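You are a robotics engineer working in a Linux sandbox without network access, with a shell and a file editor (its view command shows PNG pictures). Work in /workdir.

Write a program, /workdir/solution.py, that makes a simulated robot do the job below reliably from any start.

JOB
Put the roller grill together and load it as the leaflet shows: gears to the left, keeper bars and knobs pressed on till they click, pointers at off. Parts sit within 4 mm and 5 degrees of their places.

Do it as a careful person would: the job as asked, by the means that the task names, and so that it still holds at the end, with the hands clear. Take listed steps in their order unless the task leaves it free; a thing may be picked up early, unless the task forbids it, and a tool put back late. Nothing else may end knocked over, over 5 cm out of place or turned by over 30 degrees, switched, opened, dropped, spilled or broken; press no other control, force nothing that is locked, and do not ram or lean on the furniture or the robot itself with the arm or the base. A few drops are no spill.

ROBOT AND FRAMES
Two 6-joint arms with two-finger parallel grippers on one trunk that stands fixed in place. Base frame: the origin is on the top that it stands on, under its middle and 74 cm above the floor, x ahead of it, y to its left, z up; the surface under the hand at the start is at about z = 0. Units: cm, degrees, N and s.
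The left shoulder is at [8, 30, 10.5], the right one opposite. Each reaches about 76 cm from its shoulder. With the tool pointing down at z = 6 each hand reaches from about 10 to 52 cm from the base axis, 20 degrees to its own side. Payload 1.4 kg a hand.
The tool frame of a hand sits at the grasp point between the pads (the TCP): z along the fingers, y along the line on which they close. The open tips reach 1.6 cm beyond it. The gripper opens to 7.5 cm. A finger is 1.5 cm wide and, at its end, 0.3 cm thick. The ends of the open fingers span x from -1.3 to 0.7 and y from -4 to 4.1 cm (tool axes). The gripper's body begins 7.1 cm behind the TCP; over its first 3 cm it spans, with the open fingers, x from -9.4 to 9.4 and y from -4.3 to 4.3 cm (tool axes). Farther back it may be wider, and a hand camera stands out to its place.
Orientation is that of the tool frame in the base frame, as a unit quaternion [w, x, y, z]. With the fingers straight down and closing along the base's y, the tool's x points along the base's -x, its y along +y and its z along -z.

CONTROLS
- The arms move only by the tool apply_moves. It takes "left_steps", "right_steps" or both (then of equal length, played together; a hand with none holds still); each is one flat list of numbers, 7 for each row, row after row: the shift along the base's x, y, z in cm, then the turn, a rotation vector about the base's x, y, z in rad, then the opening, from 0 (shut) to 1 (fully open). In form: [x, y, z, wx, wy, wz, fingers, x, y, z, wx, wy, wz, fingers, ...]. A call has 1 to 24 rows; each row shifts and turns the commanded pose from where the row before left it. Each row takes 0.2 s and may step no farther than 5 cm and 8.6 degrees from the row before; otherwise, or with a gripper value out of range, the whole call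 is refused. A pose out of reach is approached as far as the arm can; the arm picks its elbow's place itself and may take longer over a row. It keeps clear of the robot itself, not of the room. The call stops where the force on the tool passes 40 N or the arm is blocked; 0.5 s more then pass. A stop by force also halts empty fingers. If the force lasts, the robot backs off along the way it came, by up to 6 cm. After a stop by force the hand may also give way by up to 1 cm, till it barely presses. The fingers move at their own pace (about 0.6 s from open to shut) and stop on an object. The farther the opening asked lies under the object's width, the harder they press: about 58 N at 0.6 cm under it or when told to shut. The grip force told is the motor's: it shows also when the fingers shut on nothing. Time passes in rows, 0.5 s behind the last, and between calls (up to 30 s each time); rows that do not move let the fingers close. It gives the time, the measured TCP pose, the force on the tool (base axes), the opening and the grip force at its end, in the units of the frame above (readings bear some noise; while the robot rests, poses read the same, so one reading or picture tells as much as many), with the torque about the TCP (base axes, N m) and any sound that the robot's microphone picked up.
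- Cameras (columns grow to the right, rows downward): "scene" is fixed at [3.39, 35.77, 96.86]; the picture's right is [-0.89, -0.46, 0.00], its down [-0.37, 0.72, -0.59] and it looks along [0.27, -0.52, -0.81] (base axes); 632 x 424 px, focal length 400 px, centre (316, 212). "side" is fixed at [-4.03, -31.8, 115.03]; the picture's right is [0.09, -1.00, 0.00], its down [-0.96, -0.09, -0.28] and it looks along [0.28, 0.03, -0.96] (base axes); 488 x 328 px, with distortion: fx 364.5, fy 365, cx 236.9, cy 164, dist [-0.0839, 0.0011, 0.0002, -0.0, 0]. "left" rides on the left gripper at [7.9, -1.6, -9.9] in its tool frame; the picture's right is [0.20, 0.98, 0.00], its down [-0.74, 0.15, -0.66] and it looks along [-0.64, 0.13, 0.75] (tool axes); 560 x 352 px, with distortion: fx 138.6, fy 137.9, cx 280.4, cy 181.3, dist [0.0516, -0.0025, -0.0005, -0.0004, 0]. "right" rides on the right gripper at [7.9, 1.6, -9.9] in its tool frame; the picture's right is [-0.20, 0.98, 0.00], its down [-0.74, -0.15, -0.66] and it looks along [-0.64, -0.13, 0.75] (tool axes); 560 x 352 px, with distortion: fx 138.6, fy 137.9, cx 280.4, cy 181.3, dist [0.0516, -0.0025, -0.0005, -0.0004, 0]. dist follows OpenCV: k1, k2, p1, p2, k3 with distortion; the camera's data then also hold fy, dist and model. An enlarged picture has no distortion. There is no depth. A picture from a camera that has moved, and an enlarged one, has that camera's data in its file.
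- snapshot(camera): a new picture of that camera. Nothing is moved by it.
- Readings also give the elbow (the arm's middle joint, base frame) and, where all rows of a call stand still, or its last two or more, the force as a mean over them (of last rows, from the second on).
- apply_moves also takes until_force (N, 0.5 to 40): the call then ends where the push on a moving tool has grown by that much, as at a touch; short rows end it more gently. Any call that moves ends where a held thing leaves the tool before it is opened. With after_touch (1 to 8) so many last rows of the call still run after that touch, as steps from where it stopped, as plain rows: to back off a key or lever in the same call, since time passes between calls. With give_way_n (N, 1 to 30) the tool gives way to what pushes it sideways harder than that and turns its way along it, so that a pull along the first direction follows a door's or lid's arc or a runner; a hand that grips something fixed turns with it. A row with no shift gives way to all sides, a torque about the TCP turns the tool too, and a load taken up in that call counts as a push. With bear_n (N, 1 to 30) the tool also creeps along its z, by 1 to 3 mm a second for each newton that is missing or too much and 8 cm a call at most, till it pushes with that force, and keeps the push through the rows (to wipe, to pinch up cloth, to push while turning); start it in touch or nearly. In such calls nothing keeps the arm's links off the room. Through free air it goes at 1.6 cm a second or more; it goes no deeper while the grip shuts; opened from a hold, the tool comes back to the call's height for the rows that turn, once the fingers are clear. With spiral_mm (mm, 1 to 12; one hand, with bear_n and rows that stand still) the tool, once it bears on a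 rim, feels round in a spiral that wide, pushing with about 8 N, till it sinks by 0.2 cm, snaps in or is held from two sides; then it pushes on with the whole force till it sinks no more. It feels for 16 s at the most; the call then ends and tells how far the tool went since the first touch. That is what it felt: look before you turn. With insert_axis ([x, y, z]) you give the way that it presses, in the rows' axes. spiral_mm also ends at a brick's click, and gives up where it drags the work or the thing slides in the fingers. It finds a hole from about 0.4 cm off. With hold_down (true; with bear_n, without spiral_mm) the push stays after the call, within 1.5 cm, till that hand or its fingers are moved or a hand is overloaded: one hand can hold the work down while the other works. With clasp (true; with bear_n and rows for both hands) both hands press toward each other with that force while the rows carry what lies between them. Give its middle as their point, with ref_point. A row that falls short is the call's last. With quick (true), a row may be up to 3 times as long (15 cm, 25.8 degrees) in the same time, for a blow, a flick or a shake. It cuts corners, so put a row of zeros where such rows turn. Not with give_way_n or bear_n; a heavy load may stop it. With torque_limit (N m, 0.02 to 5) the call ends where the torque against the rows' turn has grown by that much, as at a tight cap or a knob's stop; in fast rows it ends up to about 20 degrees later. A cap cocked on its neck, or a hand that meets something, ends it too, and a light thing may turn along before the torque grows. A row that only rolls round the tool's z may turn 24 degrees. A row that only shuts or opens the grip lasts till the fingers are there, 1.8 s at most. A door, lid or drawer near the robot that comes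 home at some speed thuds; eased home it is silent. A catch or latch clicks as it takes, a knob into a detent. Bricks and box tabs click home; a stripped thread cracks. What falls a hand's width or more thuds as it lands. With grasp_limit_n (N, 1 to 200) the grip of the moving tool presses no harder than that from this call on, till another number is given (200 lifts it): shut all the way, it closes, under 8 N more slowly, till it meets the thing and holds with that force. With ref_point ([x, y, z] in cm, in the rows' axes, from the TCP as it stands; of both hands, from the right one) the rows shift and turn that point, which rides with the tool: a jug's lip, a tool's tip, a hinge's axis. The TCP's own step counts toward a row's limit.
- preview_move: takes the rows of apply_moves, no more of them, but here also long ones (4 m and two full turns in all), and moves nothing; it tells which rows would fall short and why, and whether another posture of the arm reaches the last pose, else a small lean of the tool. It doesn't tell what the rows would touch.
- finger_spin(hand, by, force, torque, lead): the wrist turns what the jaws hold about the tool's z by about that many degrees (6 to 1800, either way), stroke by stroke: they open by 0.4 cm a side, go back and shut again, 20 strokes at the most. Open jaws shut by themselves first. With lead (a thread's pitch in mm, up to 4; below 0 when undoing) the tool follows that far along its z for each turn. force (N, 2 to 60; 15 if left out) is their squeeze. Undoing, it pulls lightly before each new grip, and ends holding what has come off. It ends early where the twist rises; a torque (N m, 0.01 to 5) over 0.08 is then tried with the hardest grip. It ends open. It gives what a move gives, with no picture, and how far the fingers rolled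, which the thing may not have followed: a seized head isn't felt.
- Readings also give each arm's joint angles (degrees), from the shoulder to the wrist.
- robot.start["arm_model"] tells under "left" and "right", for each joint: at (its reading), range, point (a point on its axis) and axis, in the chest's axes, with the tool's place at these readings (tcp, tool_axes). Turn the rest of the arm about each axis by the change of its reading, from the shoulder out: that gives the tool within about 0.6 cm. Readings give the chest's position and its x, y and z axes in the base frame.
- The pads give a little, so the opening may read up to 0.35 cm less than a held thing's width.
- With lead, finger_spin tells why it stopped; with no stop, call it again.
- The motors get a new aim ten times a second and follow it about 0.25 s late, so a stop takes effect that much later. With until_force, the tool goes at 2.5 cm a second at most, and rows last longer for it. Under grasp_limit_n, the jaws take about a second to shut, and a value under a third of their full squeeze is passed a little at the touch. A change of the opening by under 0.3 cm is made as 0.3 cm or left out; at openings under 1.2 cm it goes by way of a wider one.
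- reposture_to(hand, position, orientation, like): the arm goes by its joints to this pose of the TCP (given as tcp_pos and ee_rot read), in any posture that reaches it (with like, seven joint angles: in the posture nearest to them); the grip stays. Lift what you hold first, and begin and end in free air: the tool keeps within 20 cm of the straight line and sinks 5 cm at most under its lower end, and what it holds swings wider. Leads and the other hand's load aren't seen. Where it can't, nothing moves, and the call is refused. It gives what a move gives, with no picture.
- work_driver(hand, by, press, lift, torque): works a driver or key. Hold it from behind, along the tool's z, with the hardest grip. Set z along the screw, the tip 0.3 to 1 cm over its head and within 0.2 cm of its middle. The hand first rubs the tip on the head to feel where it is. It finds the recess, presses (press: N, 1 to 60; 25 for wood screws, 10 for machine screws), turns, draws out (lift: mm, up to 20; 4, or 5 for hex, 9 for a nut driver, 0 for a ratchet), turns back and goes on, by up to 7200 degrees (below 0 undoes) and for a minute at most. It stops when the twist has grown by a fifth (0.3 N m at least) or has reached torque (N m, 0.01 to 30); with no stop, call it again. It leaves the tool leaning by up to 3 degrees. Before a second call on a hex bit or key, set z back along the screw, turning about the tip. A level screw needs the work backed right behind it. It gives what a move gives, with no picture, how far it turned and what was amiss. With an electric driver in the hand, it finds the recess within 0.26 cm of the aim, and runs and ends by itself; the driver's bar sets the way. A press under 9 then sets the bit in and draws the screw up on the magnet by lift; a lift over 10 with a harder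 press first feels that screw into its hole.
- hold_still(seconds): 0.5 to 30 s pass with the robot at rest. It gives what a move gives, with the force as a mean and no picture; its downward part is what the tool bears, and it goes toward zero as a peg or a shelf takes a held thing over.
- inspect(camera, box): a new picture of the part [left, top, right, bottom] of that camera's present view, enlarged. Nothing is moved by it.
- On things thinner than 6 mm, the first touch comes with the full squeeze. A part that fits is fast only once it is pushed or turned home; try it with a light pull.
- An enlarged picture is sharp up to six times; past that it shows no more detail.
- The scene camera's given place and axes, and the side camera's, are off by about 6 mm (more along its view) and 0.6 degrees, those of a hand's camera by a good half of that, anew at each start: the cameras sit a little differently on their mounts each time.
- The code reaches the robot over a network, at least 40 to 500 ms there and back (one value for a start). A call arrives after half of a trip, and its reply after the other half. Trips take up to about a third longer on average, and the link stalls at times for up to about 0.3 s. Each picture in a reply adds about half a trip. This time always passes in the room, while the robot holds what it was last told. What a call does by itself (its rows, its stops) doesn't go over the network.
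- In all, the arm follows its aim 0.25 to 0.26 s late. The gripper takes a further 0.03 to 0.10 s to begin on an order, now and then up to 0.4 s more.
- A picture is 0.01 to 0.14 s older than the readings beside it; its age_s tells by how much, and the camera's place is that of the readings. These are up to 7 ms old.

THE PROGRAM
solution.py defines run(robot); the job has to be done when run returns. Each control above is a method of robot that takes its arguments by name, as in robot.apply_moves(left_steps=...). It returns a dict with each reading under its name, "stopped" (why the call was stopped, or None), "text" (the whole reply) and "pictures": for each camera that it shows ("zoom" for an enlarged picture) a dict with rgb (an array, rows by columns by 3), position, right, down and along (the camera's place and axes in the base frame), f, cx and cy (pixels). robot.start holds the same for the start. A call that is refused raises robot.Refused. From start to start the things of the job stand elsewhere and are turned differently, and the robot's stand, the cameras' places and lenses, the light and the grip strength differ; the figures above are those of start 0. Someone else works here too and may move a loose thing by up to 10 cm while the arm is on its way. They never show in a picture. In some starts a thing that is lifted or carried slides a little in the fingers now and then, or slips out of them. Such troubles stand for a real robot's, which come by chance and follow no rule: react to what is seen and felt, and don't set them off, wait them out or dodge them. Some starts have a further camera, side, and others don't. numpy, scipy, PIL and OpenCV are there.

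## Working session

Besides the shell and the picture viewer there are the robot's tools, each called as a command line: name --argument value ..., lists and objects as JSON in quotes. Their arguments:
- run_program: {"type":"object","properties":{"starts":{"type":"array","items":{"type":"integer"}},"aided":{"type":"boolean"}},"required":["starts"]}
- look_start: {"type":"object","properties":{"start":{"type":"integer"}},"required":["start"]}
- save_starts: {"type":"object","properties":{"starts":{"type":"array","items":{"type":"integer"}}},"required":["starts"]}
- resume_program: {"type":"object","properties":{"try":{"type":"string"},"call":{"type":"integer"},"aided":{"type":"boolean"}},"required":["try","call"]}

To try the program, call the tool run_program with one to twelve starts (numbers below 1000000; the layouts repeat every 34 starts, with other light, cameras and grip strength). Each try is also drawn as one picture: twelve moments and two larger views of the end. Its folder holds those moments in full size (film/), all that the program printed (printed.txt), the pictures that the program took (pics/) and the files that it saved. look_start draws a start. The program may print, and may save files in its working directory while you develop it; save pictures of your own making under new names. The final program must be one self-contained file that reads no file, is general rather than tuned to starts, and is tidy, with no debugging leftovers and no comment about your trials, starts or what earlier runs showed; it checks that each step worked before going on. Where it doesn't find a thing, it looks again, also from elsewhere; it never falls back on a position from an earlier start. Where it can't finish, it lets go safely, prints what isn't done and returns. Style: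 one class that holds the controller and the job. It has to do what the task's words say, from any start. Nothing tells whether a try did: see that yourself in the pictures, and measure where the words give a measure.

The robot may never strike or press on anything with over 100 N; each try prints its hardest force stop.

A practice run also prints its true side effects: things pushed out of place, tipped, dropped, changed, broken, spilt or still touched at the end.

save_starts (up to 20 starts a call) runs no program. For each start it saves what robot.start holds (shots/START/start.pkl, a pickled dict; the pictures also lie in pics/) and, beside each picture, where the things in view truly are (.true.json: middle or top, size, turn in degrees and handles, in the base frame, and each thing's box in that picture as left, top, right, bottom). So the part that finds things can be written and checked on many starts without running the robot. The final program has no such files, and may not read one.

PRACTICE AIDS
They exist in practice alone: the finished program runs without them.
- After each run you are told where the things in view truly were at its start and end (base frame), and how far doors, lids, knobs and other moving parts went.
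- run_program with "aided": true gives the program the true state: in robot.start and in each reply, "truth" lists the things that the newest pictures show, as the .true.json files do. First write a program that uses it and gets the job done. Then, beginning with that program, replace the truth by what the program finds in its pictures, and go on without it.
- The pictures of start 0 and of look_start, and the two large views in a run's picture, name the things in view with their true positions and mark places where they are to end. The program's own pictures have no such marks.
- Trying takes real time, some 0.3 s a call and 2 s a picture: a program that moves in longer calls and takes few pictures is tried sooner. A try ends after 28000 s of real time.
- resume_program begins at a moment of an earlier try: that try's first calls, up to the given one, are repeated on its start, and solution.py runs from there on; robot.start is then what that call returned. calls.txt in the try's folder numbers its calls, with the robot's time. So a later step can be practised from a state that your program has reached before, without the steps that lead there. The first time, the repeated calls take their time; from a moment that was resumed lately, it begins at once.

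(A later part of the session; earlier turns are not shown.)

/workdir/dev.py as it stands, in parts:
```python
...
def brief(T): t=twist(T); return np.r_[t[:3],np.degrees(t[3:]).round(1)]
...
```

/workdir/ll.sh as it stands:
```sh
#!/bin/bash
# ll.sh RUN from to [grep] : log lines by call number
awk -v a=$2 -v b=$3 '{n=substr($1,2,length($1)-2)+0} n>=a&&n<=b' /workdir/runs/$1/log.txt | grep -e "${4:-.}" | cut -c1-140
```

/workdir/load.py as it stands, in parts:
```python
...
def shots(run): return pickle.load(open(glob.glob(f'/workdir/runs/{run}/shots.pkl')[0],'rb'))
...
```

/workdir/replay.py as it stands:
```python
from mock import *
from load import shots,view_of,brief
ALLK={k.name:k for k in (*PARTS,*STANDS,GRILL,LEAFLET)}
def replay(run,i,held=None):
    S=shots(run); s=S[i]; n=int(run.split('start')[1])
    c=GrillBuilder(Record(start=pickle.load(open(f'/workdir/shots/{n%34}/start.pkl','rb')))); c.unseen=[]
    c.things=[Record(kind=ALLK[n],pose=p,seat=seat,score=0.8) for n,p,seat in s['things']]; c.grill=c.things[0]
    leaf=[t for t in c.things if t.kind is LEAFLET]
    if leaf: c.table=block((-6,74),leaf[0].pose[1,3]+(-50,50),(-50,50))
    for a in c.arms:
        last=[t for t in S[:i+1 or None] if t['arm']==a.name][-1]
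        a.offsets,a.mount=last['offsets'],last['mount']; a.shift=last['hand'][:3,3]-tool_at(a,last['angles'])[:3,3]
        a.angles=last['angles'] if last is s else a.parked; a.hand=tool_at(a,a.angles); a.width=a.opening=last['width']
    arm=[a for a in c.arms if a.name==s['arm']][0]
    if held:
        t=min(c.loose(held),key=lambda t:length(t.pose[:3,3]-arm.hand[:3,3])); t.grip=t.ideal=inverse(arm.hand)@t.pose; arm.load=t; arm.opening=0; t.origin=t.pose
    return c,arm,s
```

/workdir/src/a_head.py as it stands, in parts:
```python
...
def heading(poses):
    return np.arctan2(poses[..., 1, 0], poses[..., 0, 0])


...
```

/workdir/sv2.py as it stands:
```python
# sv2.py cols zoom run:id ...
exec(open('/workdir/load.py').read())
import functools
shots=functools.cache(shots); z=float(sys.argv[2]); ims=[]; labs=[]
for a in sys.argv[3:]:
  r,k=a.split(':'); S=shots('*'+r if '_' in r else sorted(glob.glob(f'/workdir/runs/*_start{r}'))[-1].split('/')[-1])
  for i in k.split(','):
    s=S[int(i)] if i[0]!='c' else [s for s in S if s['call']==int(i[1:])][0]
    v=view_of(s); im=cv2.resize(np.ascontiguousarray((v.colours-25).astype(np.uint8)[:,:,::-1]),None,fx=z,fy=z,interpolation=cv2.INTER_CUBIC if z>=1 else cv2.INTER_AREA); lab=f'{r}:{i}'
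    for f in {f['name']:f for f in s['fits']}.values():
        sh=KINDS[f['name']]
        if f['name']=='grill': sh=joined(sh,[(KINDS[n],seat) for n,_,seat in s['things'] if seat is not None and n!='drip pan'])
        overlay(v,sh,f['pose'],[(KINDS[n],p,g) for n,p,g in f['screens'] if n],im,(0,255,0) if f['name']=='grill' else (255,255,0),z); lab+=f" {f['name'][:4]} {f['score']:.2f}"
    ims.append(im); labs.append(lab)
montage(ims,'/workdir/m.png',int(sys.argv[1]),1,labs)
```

run_program --starts '[350,356,367,370]'

```text
start 350: the program ran to its end; ended at 448 s after 213 calls; force stops 0; side effects: none; picture: runs/044_start350/film.png
truly, at the start (base frame, cm): roller grill middle [35.5, 1.4, 5.6], turned -98.0 degrees; drip pan middle [29.0, -25.8, 1.2], turned -90.0 degrees; steel roller middle [19.5, 20.2, 1.4], turned 88.0 degrees; steel roller middle [32.3, 32.3, 2.7], turned -94.0 degrees; steel roller middle [37.1, 32.0, 2.7], turned -94.0 degrees; steel roller middle [41.9, 31.6, 2.7], turned -94.0 degrees; steel roller middle [46.6, 31.2, 2.7], turned -94.0 degrees; bratwurst middle [55.3, -21.6, 2.1], turned -5.0 degrees; bratwurst middle [38.6, -47.8, 1.1], turned -91.0 degrees; bratwurst middle [54.4, -30.4, 2.1], turned -5.0 degrees; bratwurst middle [55.8, -47.1, 1.1], turned -160.0 degrees; keeper bar middle [32.4, -38.4, 0.7], turned -91.0 degrees; dial knob middle [56.7, 29.0, 1.0], turned 92.0 degrees; keeper bar middle [22.8, -45.9, 0.7], turned 82.0 degrees; dial knob middle [60.4, 36.0, 1.0], turned -179.0 degrees; roller rest middle [37.1, 32.0, 1.4], turned -94.0 degrees
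truly, at the end (base frame, cm): roller grill middle [35.5, 1.4, 5.6], turned -98.0 degrees; drip pan middle [29.0, -25.8, 1.2], turned -90.0 degrees; steel roller middle [19.5, 20.2, 1.4], turned 88.0 degrees; steel roller middle [32.3, 32.3, 2.7], turned -94.0 degrees; steel roller middle [37.1, 32.0, 2.7], turned -94.0 degrees; steel roller middle [41.9, 31.6, 2.7], turned -94.0 degrees; steel roller middle [46.6, 31.2, 2.7], turned -94.0 degrees; bratwurst middle [55.3, -21.6, 2.1], turned -5.0 degrees; bratwurst middle [38.6, -47.8, 1.1], turned -91.0 degrees; bratwurst middle [54.4, -30.4, 2.1], turned -5.0 degrees; bratwurst middle [55.8, -47.1, 1.1], turned -160.0 degrees; keeper bar middle [36.4, 7.8, 10.7], turned 82.0 degrees; dial knob middle [56.7, 29.0, 1.0], turned 92.0 degrees; keeper bar middle [22.8, -45.9, 0.7], turned 82.0 degrees; dial knob middle [60.4, 36.0, 1.0], turned -179.0 degrees; roller rest middle [37.1, 32.0, 1.4], turned -94.0 degrees
Stopped: it can't be found. Not in place: 1 x drip pan, 5 x roller, 1 x keeper bar, 2 x knob, 4 x bratwurst.

start 356: the program ran to its end; ended at 525 s after 292 calls; force stops 0; side effects: none; picture: runs/044_start356/film.png
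truly, at the start (base frame, cm): roller grill middle [36.7, 0.6, 5.6], turned -84.0 degrees; drip pan middle [28.8, -27.1, 1.2], turned -92.0 degrees; steel roller middle [17.7, 24.3, 1.4], turned 93.0 degrees; steel roller middle [30.3, 30.1, 2.7], turned -84.0 degrees; steel roller middle [35.0, 30.6, 2.7], turned -84.0 degrees; steel roller middle [39.8, 31.2, 2.7], turned -84.0 degrees; steel roller middle [44.6, 31.7, 2.7], turned -84.0 degrees; bratwurst middle [50.9, -22.5, 2.1], turned 3.0 degrees; bratwurst middle [51.2, -26.9, 2.1], turned 3.0 degrees; bratwurst middle [51.4, -31.3, 2.1], turned 3.0 degrees; bratwurst middle [53.0, -47.6, 1.1], turned 140.0 degrees; keeper bar middle [28.9, -41.4, 0.7], turned -86.0 degrees; dial knob middle [54.6, 28.7, 1.0], turned -90.0 degrees; keeper bar middle [32.8, -47.8, 0.7], turned 77.0 degrees; dial knob middle [56.9, 36.0, 1.0], turned 87.0 degrees; roller rest middle [35.0, 30.6, 1.4], turned -84.0 degrees
truly, at the end (base frame, cm): roller grill middle [36.7, 0.6, 5.6], turned -84.0 degrees; drip pan middle [28.8, -26.7, 1.2], turned -93.0 degrees; steel roller middle [17.7, 24.3, 1.4], turned 93.0 degrees; steel roller middle [30.3, 30.1, 2.7], turned -84.0 degrees; steel roller middle [35.0, 30.6, 2.7], turned -84.0 degrees; steel roller middle [39.8, 31.2, 2.7], turned -84.0 degrees; steel roller middle [44.6, 31.7, 2.7], turned -84.0 degrees; bratwurst middle [50.9, -22.5, 2.1], turned 3.0 degrees; bratwurst middle [51.2, -26.9, 2.1], turned 3.0 degrees; bratwurst middle [51.4, -31.3, 2.1], turned 3.0 degrees; bratwurst middle [53.0, -47.6, 1.1], turned 140.0 degrees; keeper bar middle [38.0, -13.5, 10.7], turned -84.0 degrees; dial knob middle [54.6, 28.7, 1.0], turned -90.0 degrees; keeper bar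 middle [36.0, 7.0, 10.7], turned -84.0 degrees; dial knob middle [56.9, 36.0, 1.0], turned 87.0 degrees; roller rest middle [35.0, 30.6, 1.4], turned -84.0 degrees

start 367: the program ran to its end; ended at 580 s after 270 calls; force stops 0; side effects: none; picture: runs/044_start367/film.png
truly, at the start (base frame, cm): roller grill middle [38.6, -5.0, 5.6], turned -84.0 degrees; drip pan middle [30.5, -32.5, 1.2], turned -86.0 degrees; steel roller middle [22.0, 18.8, 1.4], turned 92.0 degrees; steel roller middle [31.7, 25.0, 2.7], turned -90.0 degrees; steel roller middle [36.5, 25.0, 2.7], turned -90.0 degrees; steel roller middle [41.3, 25.0, 2.7], turned -90.0 degrees; steel roller middle [46.1, 25.0, 2.7], turned -90.0 degrees; bratwurst middle [61.3, -51.6, 1.1], turned 12.0 degrees; bratwurst middle [59.5, -32.7, 2.1], turned -12.0 degrees; bratwurst middle [58.6, -37.0, 2.1], turned -12.0 degrees; bratwurst middle [57.7, -41.3, 2.1], turned -12.0 degrees; keeper bar middle [27.0, -48.2, 0.7], turned -85.0 degrees; dial knob middle [51.9, 28.5, 1.0], turned -171.0 degrees; keeper bar middle [35.7, -57.5, 0.7], turned 77.0 degrees; dial knob middle [55.2, 36.3, 1.0], turned 115.0 degrees; roller rest middle [36.5, 25.0, 1.4], turned -90.0 degrees
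truly, at the end (base frame, cm): roller grill middle [38.6, -5.0, 5.6], turned -84.0 degrees; drip pan middle [30.5, -32.5, 1.2], turned -86.0 degrees; steel roller middle [22.0, 18.8, 1.4], turned 92.0 degrees; steel roller middle [31.7, 25.0, 2.7], turned -90.0 degrees; steel roller middle [36.5, 25.0, 2.7], turned -90.0 degrees; steel roller middle [41.3, 25.0, 2.7], turned -90.0 degrees; steel roller middle [46.1, 25.0, 2.7], turned -90.0 degrees; bratwurst middle [61.3, -51.6, 1.1], turned 12.0 degrees; bratwurst middle [59.5, -32.7, 2.1], turned -12.0 degrees; bratwurst middle [58.6, -37.0, 2.1], turned -12.0 degrees; bratwurst middle [57.7, -41.3, 2.1], turned -12.0 degrees; keeper bar middle [37.9, 1.5, 10.7], turned -85.0 degrees; dial knob middle [51.9, 28.5, 1.0], turned -171.0 degrees; keeper bar middle [40.0, -19.0, 10.7], turned 95.0 degrees; dial knob middle [55.2, 36.3, 1.0], turned 115.0 degrees; roller rest middle [36.5, 25.0, 1.4], turned -90.0 degrees

start 370: the program ran to its end; ended at 333 s after 178 calls; force stops 0; side effects: none; picture: runs/044_start370/film.png
truly, at the start (base frame, cm): roller grill middle [33.3, -16.1, 5.6], turned -90.0 degrees; drip pan middle [26.6, -42.5, 1.2], turned -89.0 degrees; steel roller middle [16.2, 13.2, 1.4], turned 86.0 degrees; steel roller middle [25.9, 18.1, 2.7], turned -89.0 degrees; steel roller middle [30.7, 18.2, 2.7], turned -89.0 degrees; steel roller middle [35.5, 18.3, 2.7], turned -89.0 degrees; steel roller middle [40.3, 18.3, 2.7], turned -89.0 degrees; bratwurst middle [56.4, -34.2, 1.1], turned 168.0 degrees; bratwurst middle [47.5, -43.3, 2.1], turned 0.0 degrees; bratwurst middle [49.0, -64.9, 1.1], turned -88.0 degrees; bratwurst middle [47.5, -52.1, 2.1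], turned 0.0 degrees; keeper bar middle [22.8, -55.1, 0.7], turned -90.0 degrees; dial knob middle [50.5, 13.8, 1.0], turned 86.0 degrees; keeper bar middle [28.2, -65.4, 0.7], turned -54.0 degrees; dial knob middle [60.3, 15.7, 1.0], turned 122.0 degrees; roller rest middle [30.7, 18.2, 1.4], turned -89.0 degrees
truly, at the end (base frame, cm): roller grill middle [33.3, -16.1, 5.6], turned -90.0 degrees; drip pan middle [26.6, -42.5, 1.2], turned -89.0 degrees; steel roller middle [16.2, 13.2, 1.4], turned 86.0 degrees; steel roller middle [25.9, 18.1, 2.7], turned -89.0 degrees; steel roller middle [30.7, 18.2, 2.7], turned -89.0 degrees; steel roller middle [35.5, 18.3, 2.7], turned -89.0 degrees; steel roller middle [40.3, 18.3, 2.7], turned -89.0 degrees; bratwurst middle [56.4, -34.2, 1.1], turned 168.0 degrees; bratwurst middle [47.5, -43.3, 2.1], turned 0.0 degrees; bratwurst middle [49.0, -64.9, 1.1], turned -88.0 degrees; bratwurst middle [47.5, -52.1, 2.1], turned 0.0 degrees; keeper bar middle [33.3, -9.6, 10.7], turned -90.0 degrees; dial knob middle [50.5, 13.8, 1.0], turned 86.0 degrees; keeper bar middle [10.6, -7.6, 0.7], turned 129.0 degrees; dial knob middle [60.3, 15.7, 1.0], turned 122.0 degrees; roller rest middle [30.7, 18.2, 1.4], turned -89.0 degrees
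Stopped: the right arm met something. Not in place: 1 x drip pan, 5 x roller, 1 x keeper bar, 2 x knob, 4 x bratwurst.
```

```bash
cd /workdir && for s in 350 356 367 370; do echo "== $s"; grep -h "TIP\|LOOK\|SETBACK\|STOP\|TEXT\|CHECK\|fingers 0.00\|PLAN\|survey" runs/044_start$s/log.txt | cut -c1-140 | grep -v "PLAN" | head -32; done
```

```text
== 350
[68] survey v17 [22 -37 0] missing [0, 5, 0, 2, 4, 1, 1]
[72] survey v18 [52 -37 0] missing [0, 5, 0, 2, 0, 1, 0]
[78] survey v19 [52 33 0] missing [0, 2, 0, 0, 0, 0, 0]
[81] survey v20 [22 33 0] missing [0, 1, 0, 0, 0, 0, 0]
[84] survey v21 [16 8 0] missing [0, 1, 0, 0, 0, 0, 0]
[88] survey v22 [16 48 0] missing [0, 1, 0, 0, 0, 0, 0]
[96] survey v23 [16 -16 0] missing [0, 1, 0, 0, 0, 0, 0]
[104] survey v24 [44 48 0] missing [0, 1, 0, 0, 0, 0, 0]
[110] survey v25 [52 -20 0] missing [0, 1, 0, 0, 0, 0, 0]
[114] survey v26 [16 -44 0] missing [0, 1, 0, 0, 0, 0, 0]
[121] survey v27 [52 24 0] missing [0, 1, 0, 0, 0, 0, 0]
[127] survey v28 [40 -40 0] missing [0, 1, 0, 0, 0, 0, 0]
[133] survey v29 [24 32 0] missing [0, 1, 0, 0, 0, 0, 0]
[140] survey v30 [16 -12 0] missing [0, 1, 1, 0, 0, 0, 0]
[150]   fingers 0.00 -> 1.51 59.00
[151] TIP first
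[151] TIPOVER 1.51
[155] SETBACK in sight_load : the keeper bar doesn't lie in the fingers as it should @ 
[163] LOOK 34 [19.9 -3.33 0.65 0 0 168.5]
[167] LOOK 35
[190]   fingers 0.00 -> 1.49 59.60
[205] TEXT heard: snap
[210] CHECK keeper bar [-0.05 -0.05 0.09 -0.2 0 0.3]
== 356
[71] survey v17 [22 -38 0] missing [0, 5, 1, 2, 4, 1, 1]
[74] survey v18 [52 -38 0] missing [0, 5, 1, 2, 0, 1, 0]
[81] survey v19 [52 32 0] missing [0, 0, 1, 0, 0, 1, 0]
[86] survey v20 [22 32 0] missing [0, 1, 1, 0, 0, 1, 0]
[90] survey v21 [16 12 0] missing [0, 0, 1, 0, 0, 1, 0]
[94] survey v22 [16 48 0] missing [0, 0, 1, 0, 0, 0, 0]
[101] survey v23 [16 -8 0] missing [0, 0, 1, 0, 0, 0, 0]
[105] survey v24 [32 -32 0] missing [0, 0, 0, 0, 0, 0, 0]
[116]   fingers 0.00 -> 1.50 54.80
[117] TIP first
[117] TIPOVER 1.50
[121] SETBACK in sight_load : the keeper bar doesn't lie in the fingers as it should @ 
[129] LOOK 28 [19.85 -0.38 0.77 -0 -0 -164.4]
[133] LOOK 29
[152]   fingers 0.00 -> 1.50 55.30
[156] STOP stopped in row 6 (left hand): the held thing left the tool; the commanded pose is now the measured one
[158] SETBACK in mount : the keeper bar slipped out of the fingers @ mount present hover travel drive drive send
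[167] SETBACK in bring : the keeper bar slipped out of the fingers @ 
[175] survey v36 [23 -1 0] missing [0, 0, 0, 0, 0, 0, 0]
[193]   fingers 0.00 -> 1.50 55.10
[210] TEXT heard: snap
[212] TEXT heard: pop
[213] TEXT heard: snap
[213]   fingers 0.00 -> 1.50 55.40
[218] CHECK keeper bar [-0.01 0.09 0.02 0.2 1.5 0.4]
[231]   fingers 0.00 -> 1.50 55.20
[232] TIP first
[232] TIPOVER 1.50
[235] SETBACK in sight_load : the keeper bar doesn't lie in the fingers as it should @ 
[242] LOOK 48 [28.86 -40.48 0.97 0 0 92.4]
[245] LOOK 49
[262]   fingers 0.00 -> 1.50 54.90
== 367
[75] survey v17 [22 -43 0] missing [1, 5, 0, 2, 4, 1, 1]
[78] survey v18 [52 -43 0] missing [1, 5, 0, 2, 0, 1, 0]
[85] survey v19 [52 27 0] missing [1, 3, 0, 0, 0, 0, 0]
[88] survey v20 [22 27 0] missing [1, 2, 0, 0, 0, 0, 0]
[93] survey v21 [16 -12 0] missing [1, 2, 0, 0, 0, 0, 0]
[98] survey v22 [20 44 0] missing [1, 1, 0, 0, 0, 0, 0]
[103] survey v23 [28 -36 0] missing [0, 1, 0, 0, 0, 0, 0]
[108] survey v24 [16 12 0] missing [0, 1, 0, 0, 0, 0, 0]
[112] survey v25 [44 40 0] missing [0, 0, 0, 0, 0, 0, 0]
[125]   fingers 0.00 -> 1.50 54.20
[126] TIP first
[126] TIPOVER 1.50
[130] SETBACK in sight_load : the keeper bar doesn't lie in the fingers as it should @ 
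[138] LOOK 29 [22.86 -4.84 0.53 0 0 175.6]
[141] LOOK 30
[159]   fingers 0.00 -> 1.50 53.80
[183] TEXT heard: snap
[188] CHECK keeper bar [-0.03 0.02 0.01 0.3 0.1 0.2]
[205]   fingers 0.00 -> 1.50 54.30
[206] TIP first
[206] TIPOVER 1.50
[209] SETBACK in sight_load : the keeper bar doesn't lie in the fingers as it should @ 
[216] LOOK 44 [36.2 -57.63 0.33 0 0 77.2]
[219] LOOK 45
[235]   fingers 0.00 -> 1.50 54.00
[263] TEXT heard: snap
[268] CHECK keeper bar [0.01 -0.04 0.14 -1 0.1 -0.3]
== 370
[75] survey v18 [22 -54 0] missing [0, 5, 0, 2, 4, 1, 1]
[78] survey v19 [52 -54 0] missing [0, 5, 0, 2, 0, 1, 0]
[84] survey v20 [52 16 0] missing [0, 2, 0, 0, 0, 0, 0]
[87] survey v21 [22 16 0] missing [0, 0, 0, 0, 0, 0, 0]
[99]   fingers 0.00 -> 1.52 59.30
[100] TIP first
[100] TIPOVER 1.52
[103] SETBACK in sight_load : the keeper bar doesn't lie in the fingers as it should @ 
[110] LOOK 25 [21.01 -56.91 0.67 0 0 90.5]
[114] LOOK 26
[128]   fingers 0.00 -> 1.49 59.20
[147] TEXT heard: snap
[152] CHECK keeper bar [0.03 -0.07 0.03 0 0 0.1]
[164]   fingers 0.00 -> 1.49 58.60
[165] TIP first
[165] TIPOVER 1.49
[173] TEXT right hand out of reach, : row 6 (row 6: the arm would meet the robot's body; short by 1.1 cm and 3.0 degrees)
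[176] TEXT right hand out of reach, : row 3 (row 3: the arm would meet the robot's body; short by 0.5 cm and 0.0 degrees)
[178] SETBACK in park : the right arm met something @ travel lift drive drive
```

```bash
cd /workdir && ./ll.sh 044_start370 165 180; ./ll.sh 044_start350 151 163 | cut -c1-120; python sv2.py 4 1 044_start350:21,29,30,33,34 044_start356:27,28 044_start367:29
```

```text
[165] TIP first
[165] TIPOVER 1.49
[169]  v37 keeper 0.47/0.53 [0.1 -0.1 -0.08 -0.1 0.2 0]
[169]  v37 keeper 0.60/0.57 [-0.88 -0.04 -0.13 2.6 0.4 -3.6]
[169]  v37 keeper 0.65/0.60 [-1.47 0.03 -0.62 0.5 0.3 -0.9]
[170]   steer 1/0.3 [0.04 0.01 -0.04 0.2 -0.2 -0] z 3.73 F [-1 0 1] lag [-0.3 0.2 0.8 -1.4 1.4 -0.5]
[172]   fingers 3.10 -> 3.10 0.10
[173] TEXT right hand out of reach, : row 6 (row 6: the arm would meet the robot's body; short by 1.1 cm and 3.0 degrees)
[174] SETTLE [0 0 0 0 0 -0.1] time: 326.2|left_tcp_pos: [19.41, 58.26, 23.94]|left_ee_rot: [0.242, -0.518, 0.8
[175] SETTLE [0.1 0 0 -0.2 0 0.1] time: 327.0|left_tcp_pos: [19.41, 58.25, 23.94]|left_ee_rot: [0.242, -0.518, 0.8
[176] TEXT right hand out of reach, : row 3 (row 3: the arm would meet the robot's body; short by 0.5 cm and 0.0 degrees)
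[177] SETTLE [0 0 0 0 0 0] time: 331.9|left_tcp_pos: [19.41, 58.25, 23.94]|left_ee_rot: [0.242, -0.518, 0.8
[178] SETTLE [0.1 -0.1 0 -0.1 0 0.1] time: 332.7|left_tcp_pos: [19.41, 58.25, 23.94]|left_ee_rot: [0.242, -0.518, 0.8
[178] SETBACK in park : the right arm met something @ travel lift drive drive
[178] END 332.70 cpu 53.43
[151] TIP first
[151] TIPOVER 1.51
[155]  v33 keeper 0.42/0.49 [0.07 0 -0.09 -0.6 0 -0.4]
[155]  v33 keeper 0.42/0.50 [0.09 0.06 -0.08 -1 -0 0.1]
[155]  v33 keeper 0.44/0.51 [0.26 0.56 0.05 -3.6 0 4]
[155] SETBACK in sight_load : the keeper bar doesn't lie in the fingers as it should @ 
[157]   steer 2/0.3 [0.01 -0.14 -0.04 -0.3 0.4 -0] z 3.53 F [0 -3 0] lag [-0.2 1.7 -1.3 2.4 -1.1 0.6] q [86 42 1 84 -45 
[159]   fingers 3.10 -> 3.08 0.00
[163] LOOK 34 [19.9 -3.33 0.65 0 0 168.5]
```

View /workdir/m.png

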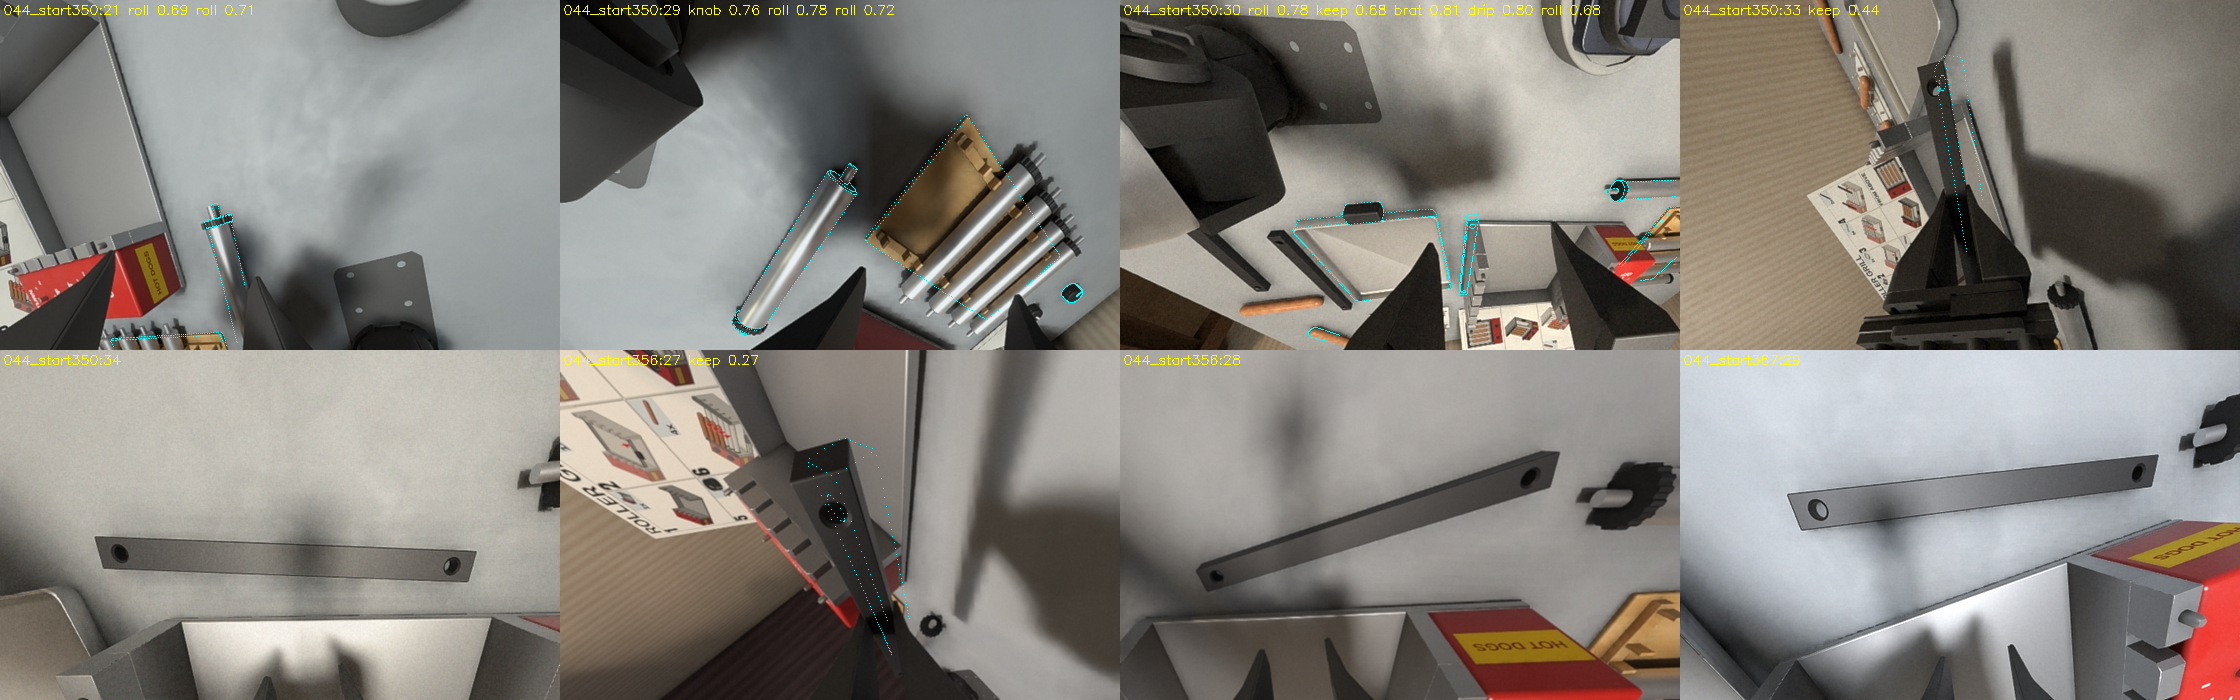

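```bash
cd /workdir && grep -c "keeper bar slipped" runs/0[2-4]*/log.txt | grep -v ":0" | tr '\n' ' ' | sed 's/runs\///g; s/\/log.txt//g'; echo; grep -H "fingers 0.00 -> 1\.[23]" runs/0*/log.txt | cut -c1-90; grep FOUND runs/044_start350/log.txt | cut -c1-600; cat > t69.py <<'E'
from replay import *
run=sys.argv[1]
for i in map(int,sys.argv[2:]):
    S=shots(run); s=S[i]
    print(i,s['eye'][:3,3].round(),[(f['name'][:4],round(float(f['score']),2),round(float(f['share']),2),brief(f['pose'])[[0,1,2]].round(1).tolist(),round(np.degrees(heading(f['pose'])))) for f in s['fits'] if f['name'] in('roller','keeper bar')])
E
python t69.py 044_start350 19 20 22 24 27 29 30
```

```text
031_start14:1 037_start26:2 038_start26:4 038_start27:2 038_start29:2 038_start30:2 038_start31:2 038_start32:2 040_start48:1 040_start61:2 044_start356:2 
[140] FOUND knob[56.6 28.8 1 84]0.84 roll[32.3 32.1 2.7 -95]0.81 roll[46.8 31.1 2.4 -95]0.80 knob[60.7 35.7 1 -179]0.82 roll[37 31.7 2.7 -95]0.79 roll[19.5 20.2 1.7 86]0.79 keep[31.7 -38.9 0.8 89]0.84 brat[37.9 -48.3 1.3 89]0.85 brat[54.7 -47.6 0.9 19]0.85 brat[54.1 -31 1.5 174]0.85 brat[55 -22.1 1.4 174]0.85 drip[28 -26.2 0.6 -90]0.82 saus[54.3 -28.8 -0.1 174]0.84 roll[37.2 32 0 -95]0.77
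19 [41. 28. 39.] [('roll', 0.8, 1.0, [32.4, 32.3, 2.5], -95), ('roll', 0.8, 0.91, [37.2, 31.9, 2.5], -95), ('roll', 0.81, 0.88, [46.8, 31.1, 2.4], -95), ('roll', 0.66, 0.7, [40.5, 35.5, 2.1], 85), ('keep', 0.69, 1.0, [33.1, 32.8, 0.7], 176), ('keep', 0.7, 0.91, [38.1, 32.2, 0.6], 175)]
20 [26. 27. 30.] [('roll', 0.81, 1.0, [32.3, 32.1, 2.7], -95), ('roll', 0.82, 0.57, [46.5, 31.0, 2.5], -95), ('roll', 0.81, 0.83, [37.0, 31.7, 2.7], -95), ('roll', 0.8, 1.0, [32.3, 32.1, 2.7], -95), ('roll', 0.7, 0.96, [19.6, 20.8, 1.9], -93), ('roll', 0.8, 0.85, [37.0, 31.8, 2.6], -95), ('roll', 0.8, 0.9, [19.5, 20.2, 1.7], 86)]
22 [16. 48. 29.] [('roll', 0.72, 0.88, [31.9, 32.2, 2.6], -95), ('roll', 0.87, 0.15, [36.6, 31.7, 2.5], -95), ('roll', 0.79, 1.0, [19.0, 20.4, 1.6], 87), ('roll', 0.72, 0.86, [31.8, 32.3, 2.7], -95), ('roll', 0.77, 1.0, [18.9, 21.6, 2.5], 88)]
24 [33. 50. 32.] [('roll', 0.82, 0.21, [32.2, 32.5, 2.6], -95), ('roll', 0.72, 0.69, [46.1, 31.2, 2.2], -98), ('roll', 0.81, 0.68, [37.0, 32.1, 2.6], -95)]
27 [46. 31. 32.] [('roll', 0.75, 0.89, [32.7, 32.3, 2.8], -95), ('roll', 0.79, 0.77, [47.0, 31.1, 2.6], -95), ('roll', 0.78, 0.88, [37.5, 31.9, 2.7], -95), ('roll', 0.79, 0.53, [19.8, 20.5, 1.5], 86), ('roll', 0.71, 0.96, [32.6, 31.8, 2.7], 85), ('roll', 0.7, 0.82, [46.9, 30.6, 2.6], 85)]
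29 [14. 36. 27.] [('roll', 0.69, 1.0, [32.4, 32.1, 2.9], -95), ('roll', 0.76, 0.94, [46.6, 30.9, 2.2], -95), ('roll', 0.76, 1.0, [37.1, 31.7, 2.8], -95), ('roll', 0.78, 0.95, [19.5, 20.3, 1.6], 87), ('roll', 0.68, 1.0, [36.4, 31.7, 3.5], 84), ('roll', 0.67, 1.0, [41.1, 31.3, 3.4], 84), ('roll', 0.69, 1.0, [36.5, 31.8, 2.6], -94), ('roll', 0.68, 0.94, [46.5, 30.4, 2.2], 84), ('roll', 0.76, 0.94, [46.6, 30.9, 2.3], -96), ('roll', 0.78, 0.95, [19.5, 20.2, 1.6], 87)]
30 [  1. -14.  27.] [('roll', 0.78, 0.46, [32.4, 32.3, 2.9], -95), ('roll', 0.84, 0.42, [46.9, 31.4, 2.9], -95), ('roll', 0.8, 0.16, [37.1, 31.7, 2.8], -95), ('roll', 0.78, 0.69, [19.5, 20.4, 1.8], 87), ('keep', 0.81, 1.0, [32.2, -38.5, 0.5], 89), ('keep', 0.79, 1.0, [32.0, -38.3, 0.7], 88), ('keep', 0.68, 0.54, [32.6, -13.0, 0.7], 81)]
```

```bash
cd /workdir && cat mk.sh && wc -l src/*.py
```

```text
#!/bin/bash
cat /workdir/src/[a-y]_*.py /workdir/dev.py /workdir/$1 > /workdir/solution.py; python -m py_compile /workdir/solution.py
  179 src/a_head.py
  231 src/b_shapes.py
  192 src/c_vision.py
  123 src/d_arm.py
  241 src/e_move.py
  353 src/f_see.py
   84 src/g_plan.py
  274 src/h_job.py
 1677 total
```

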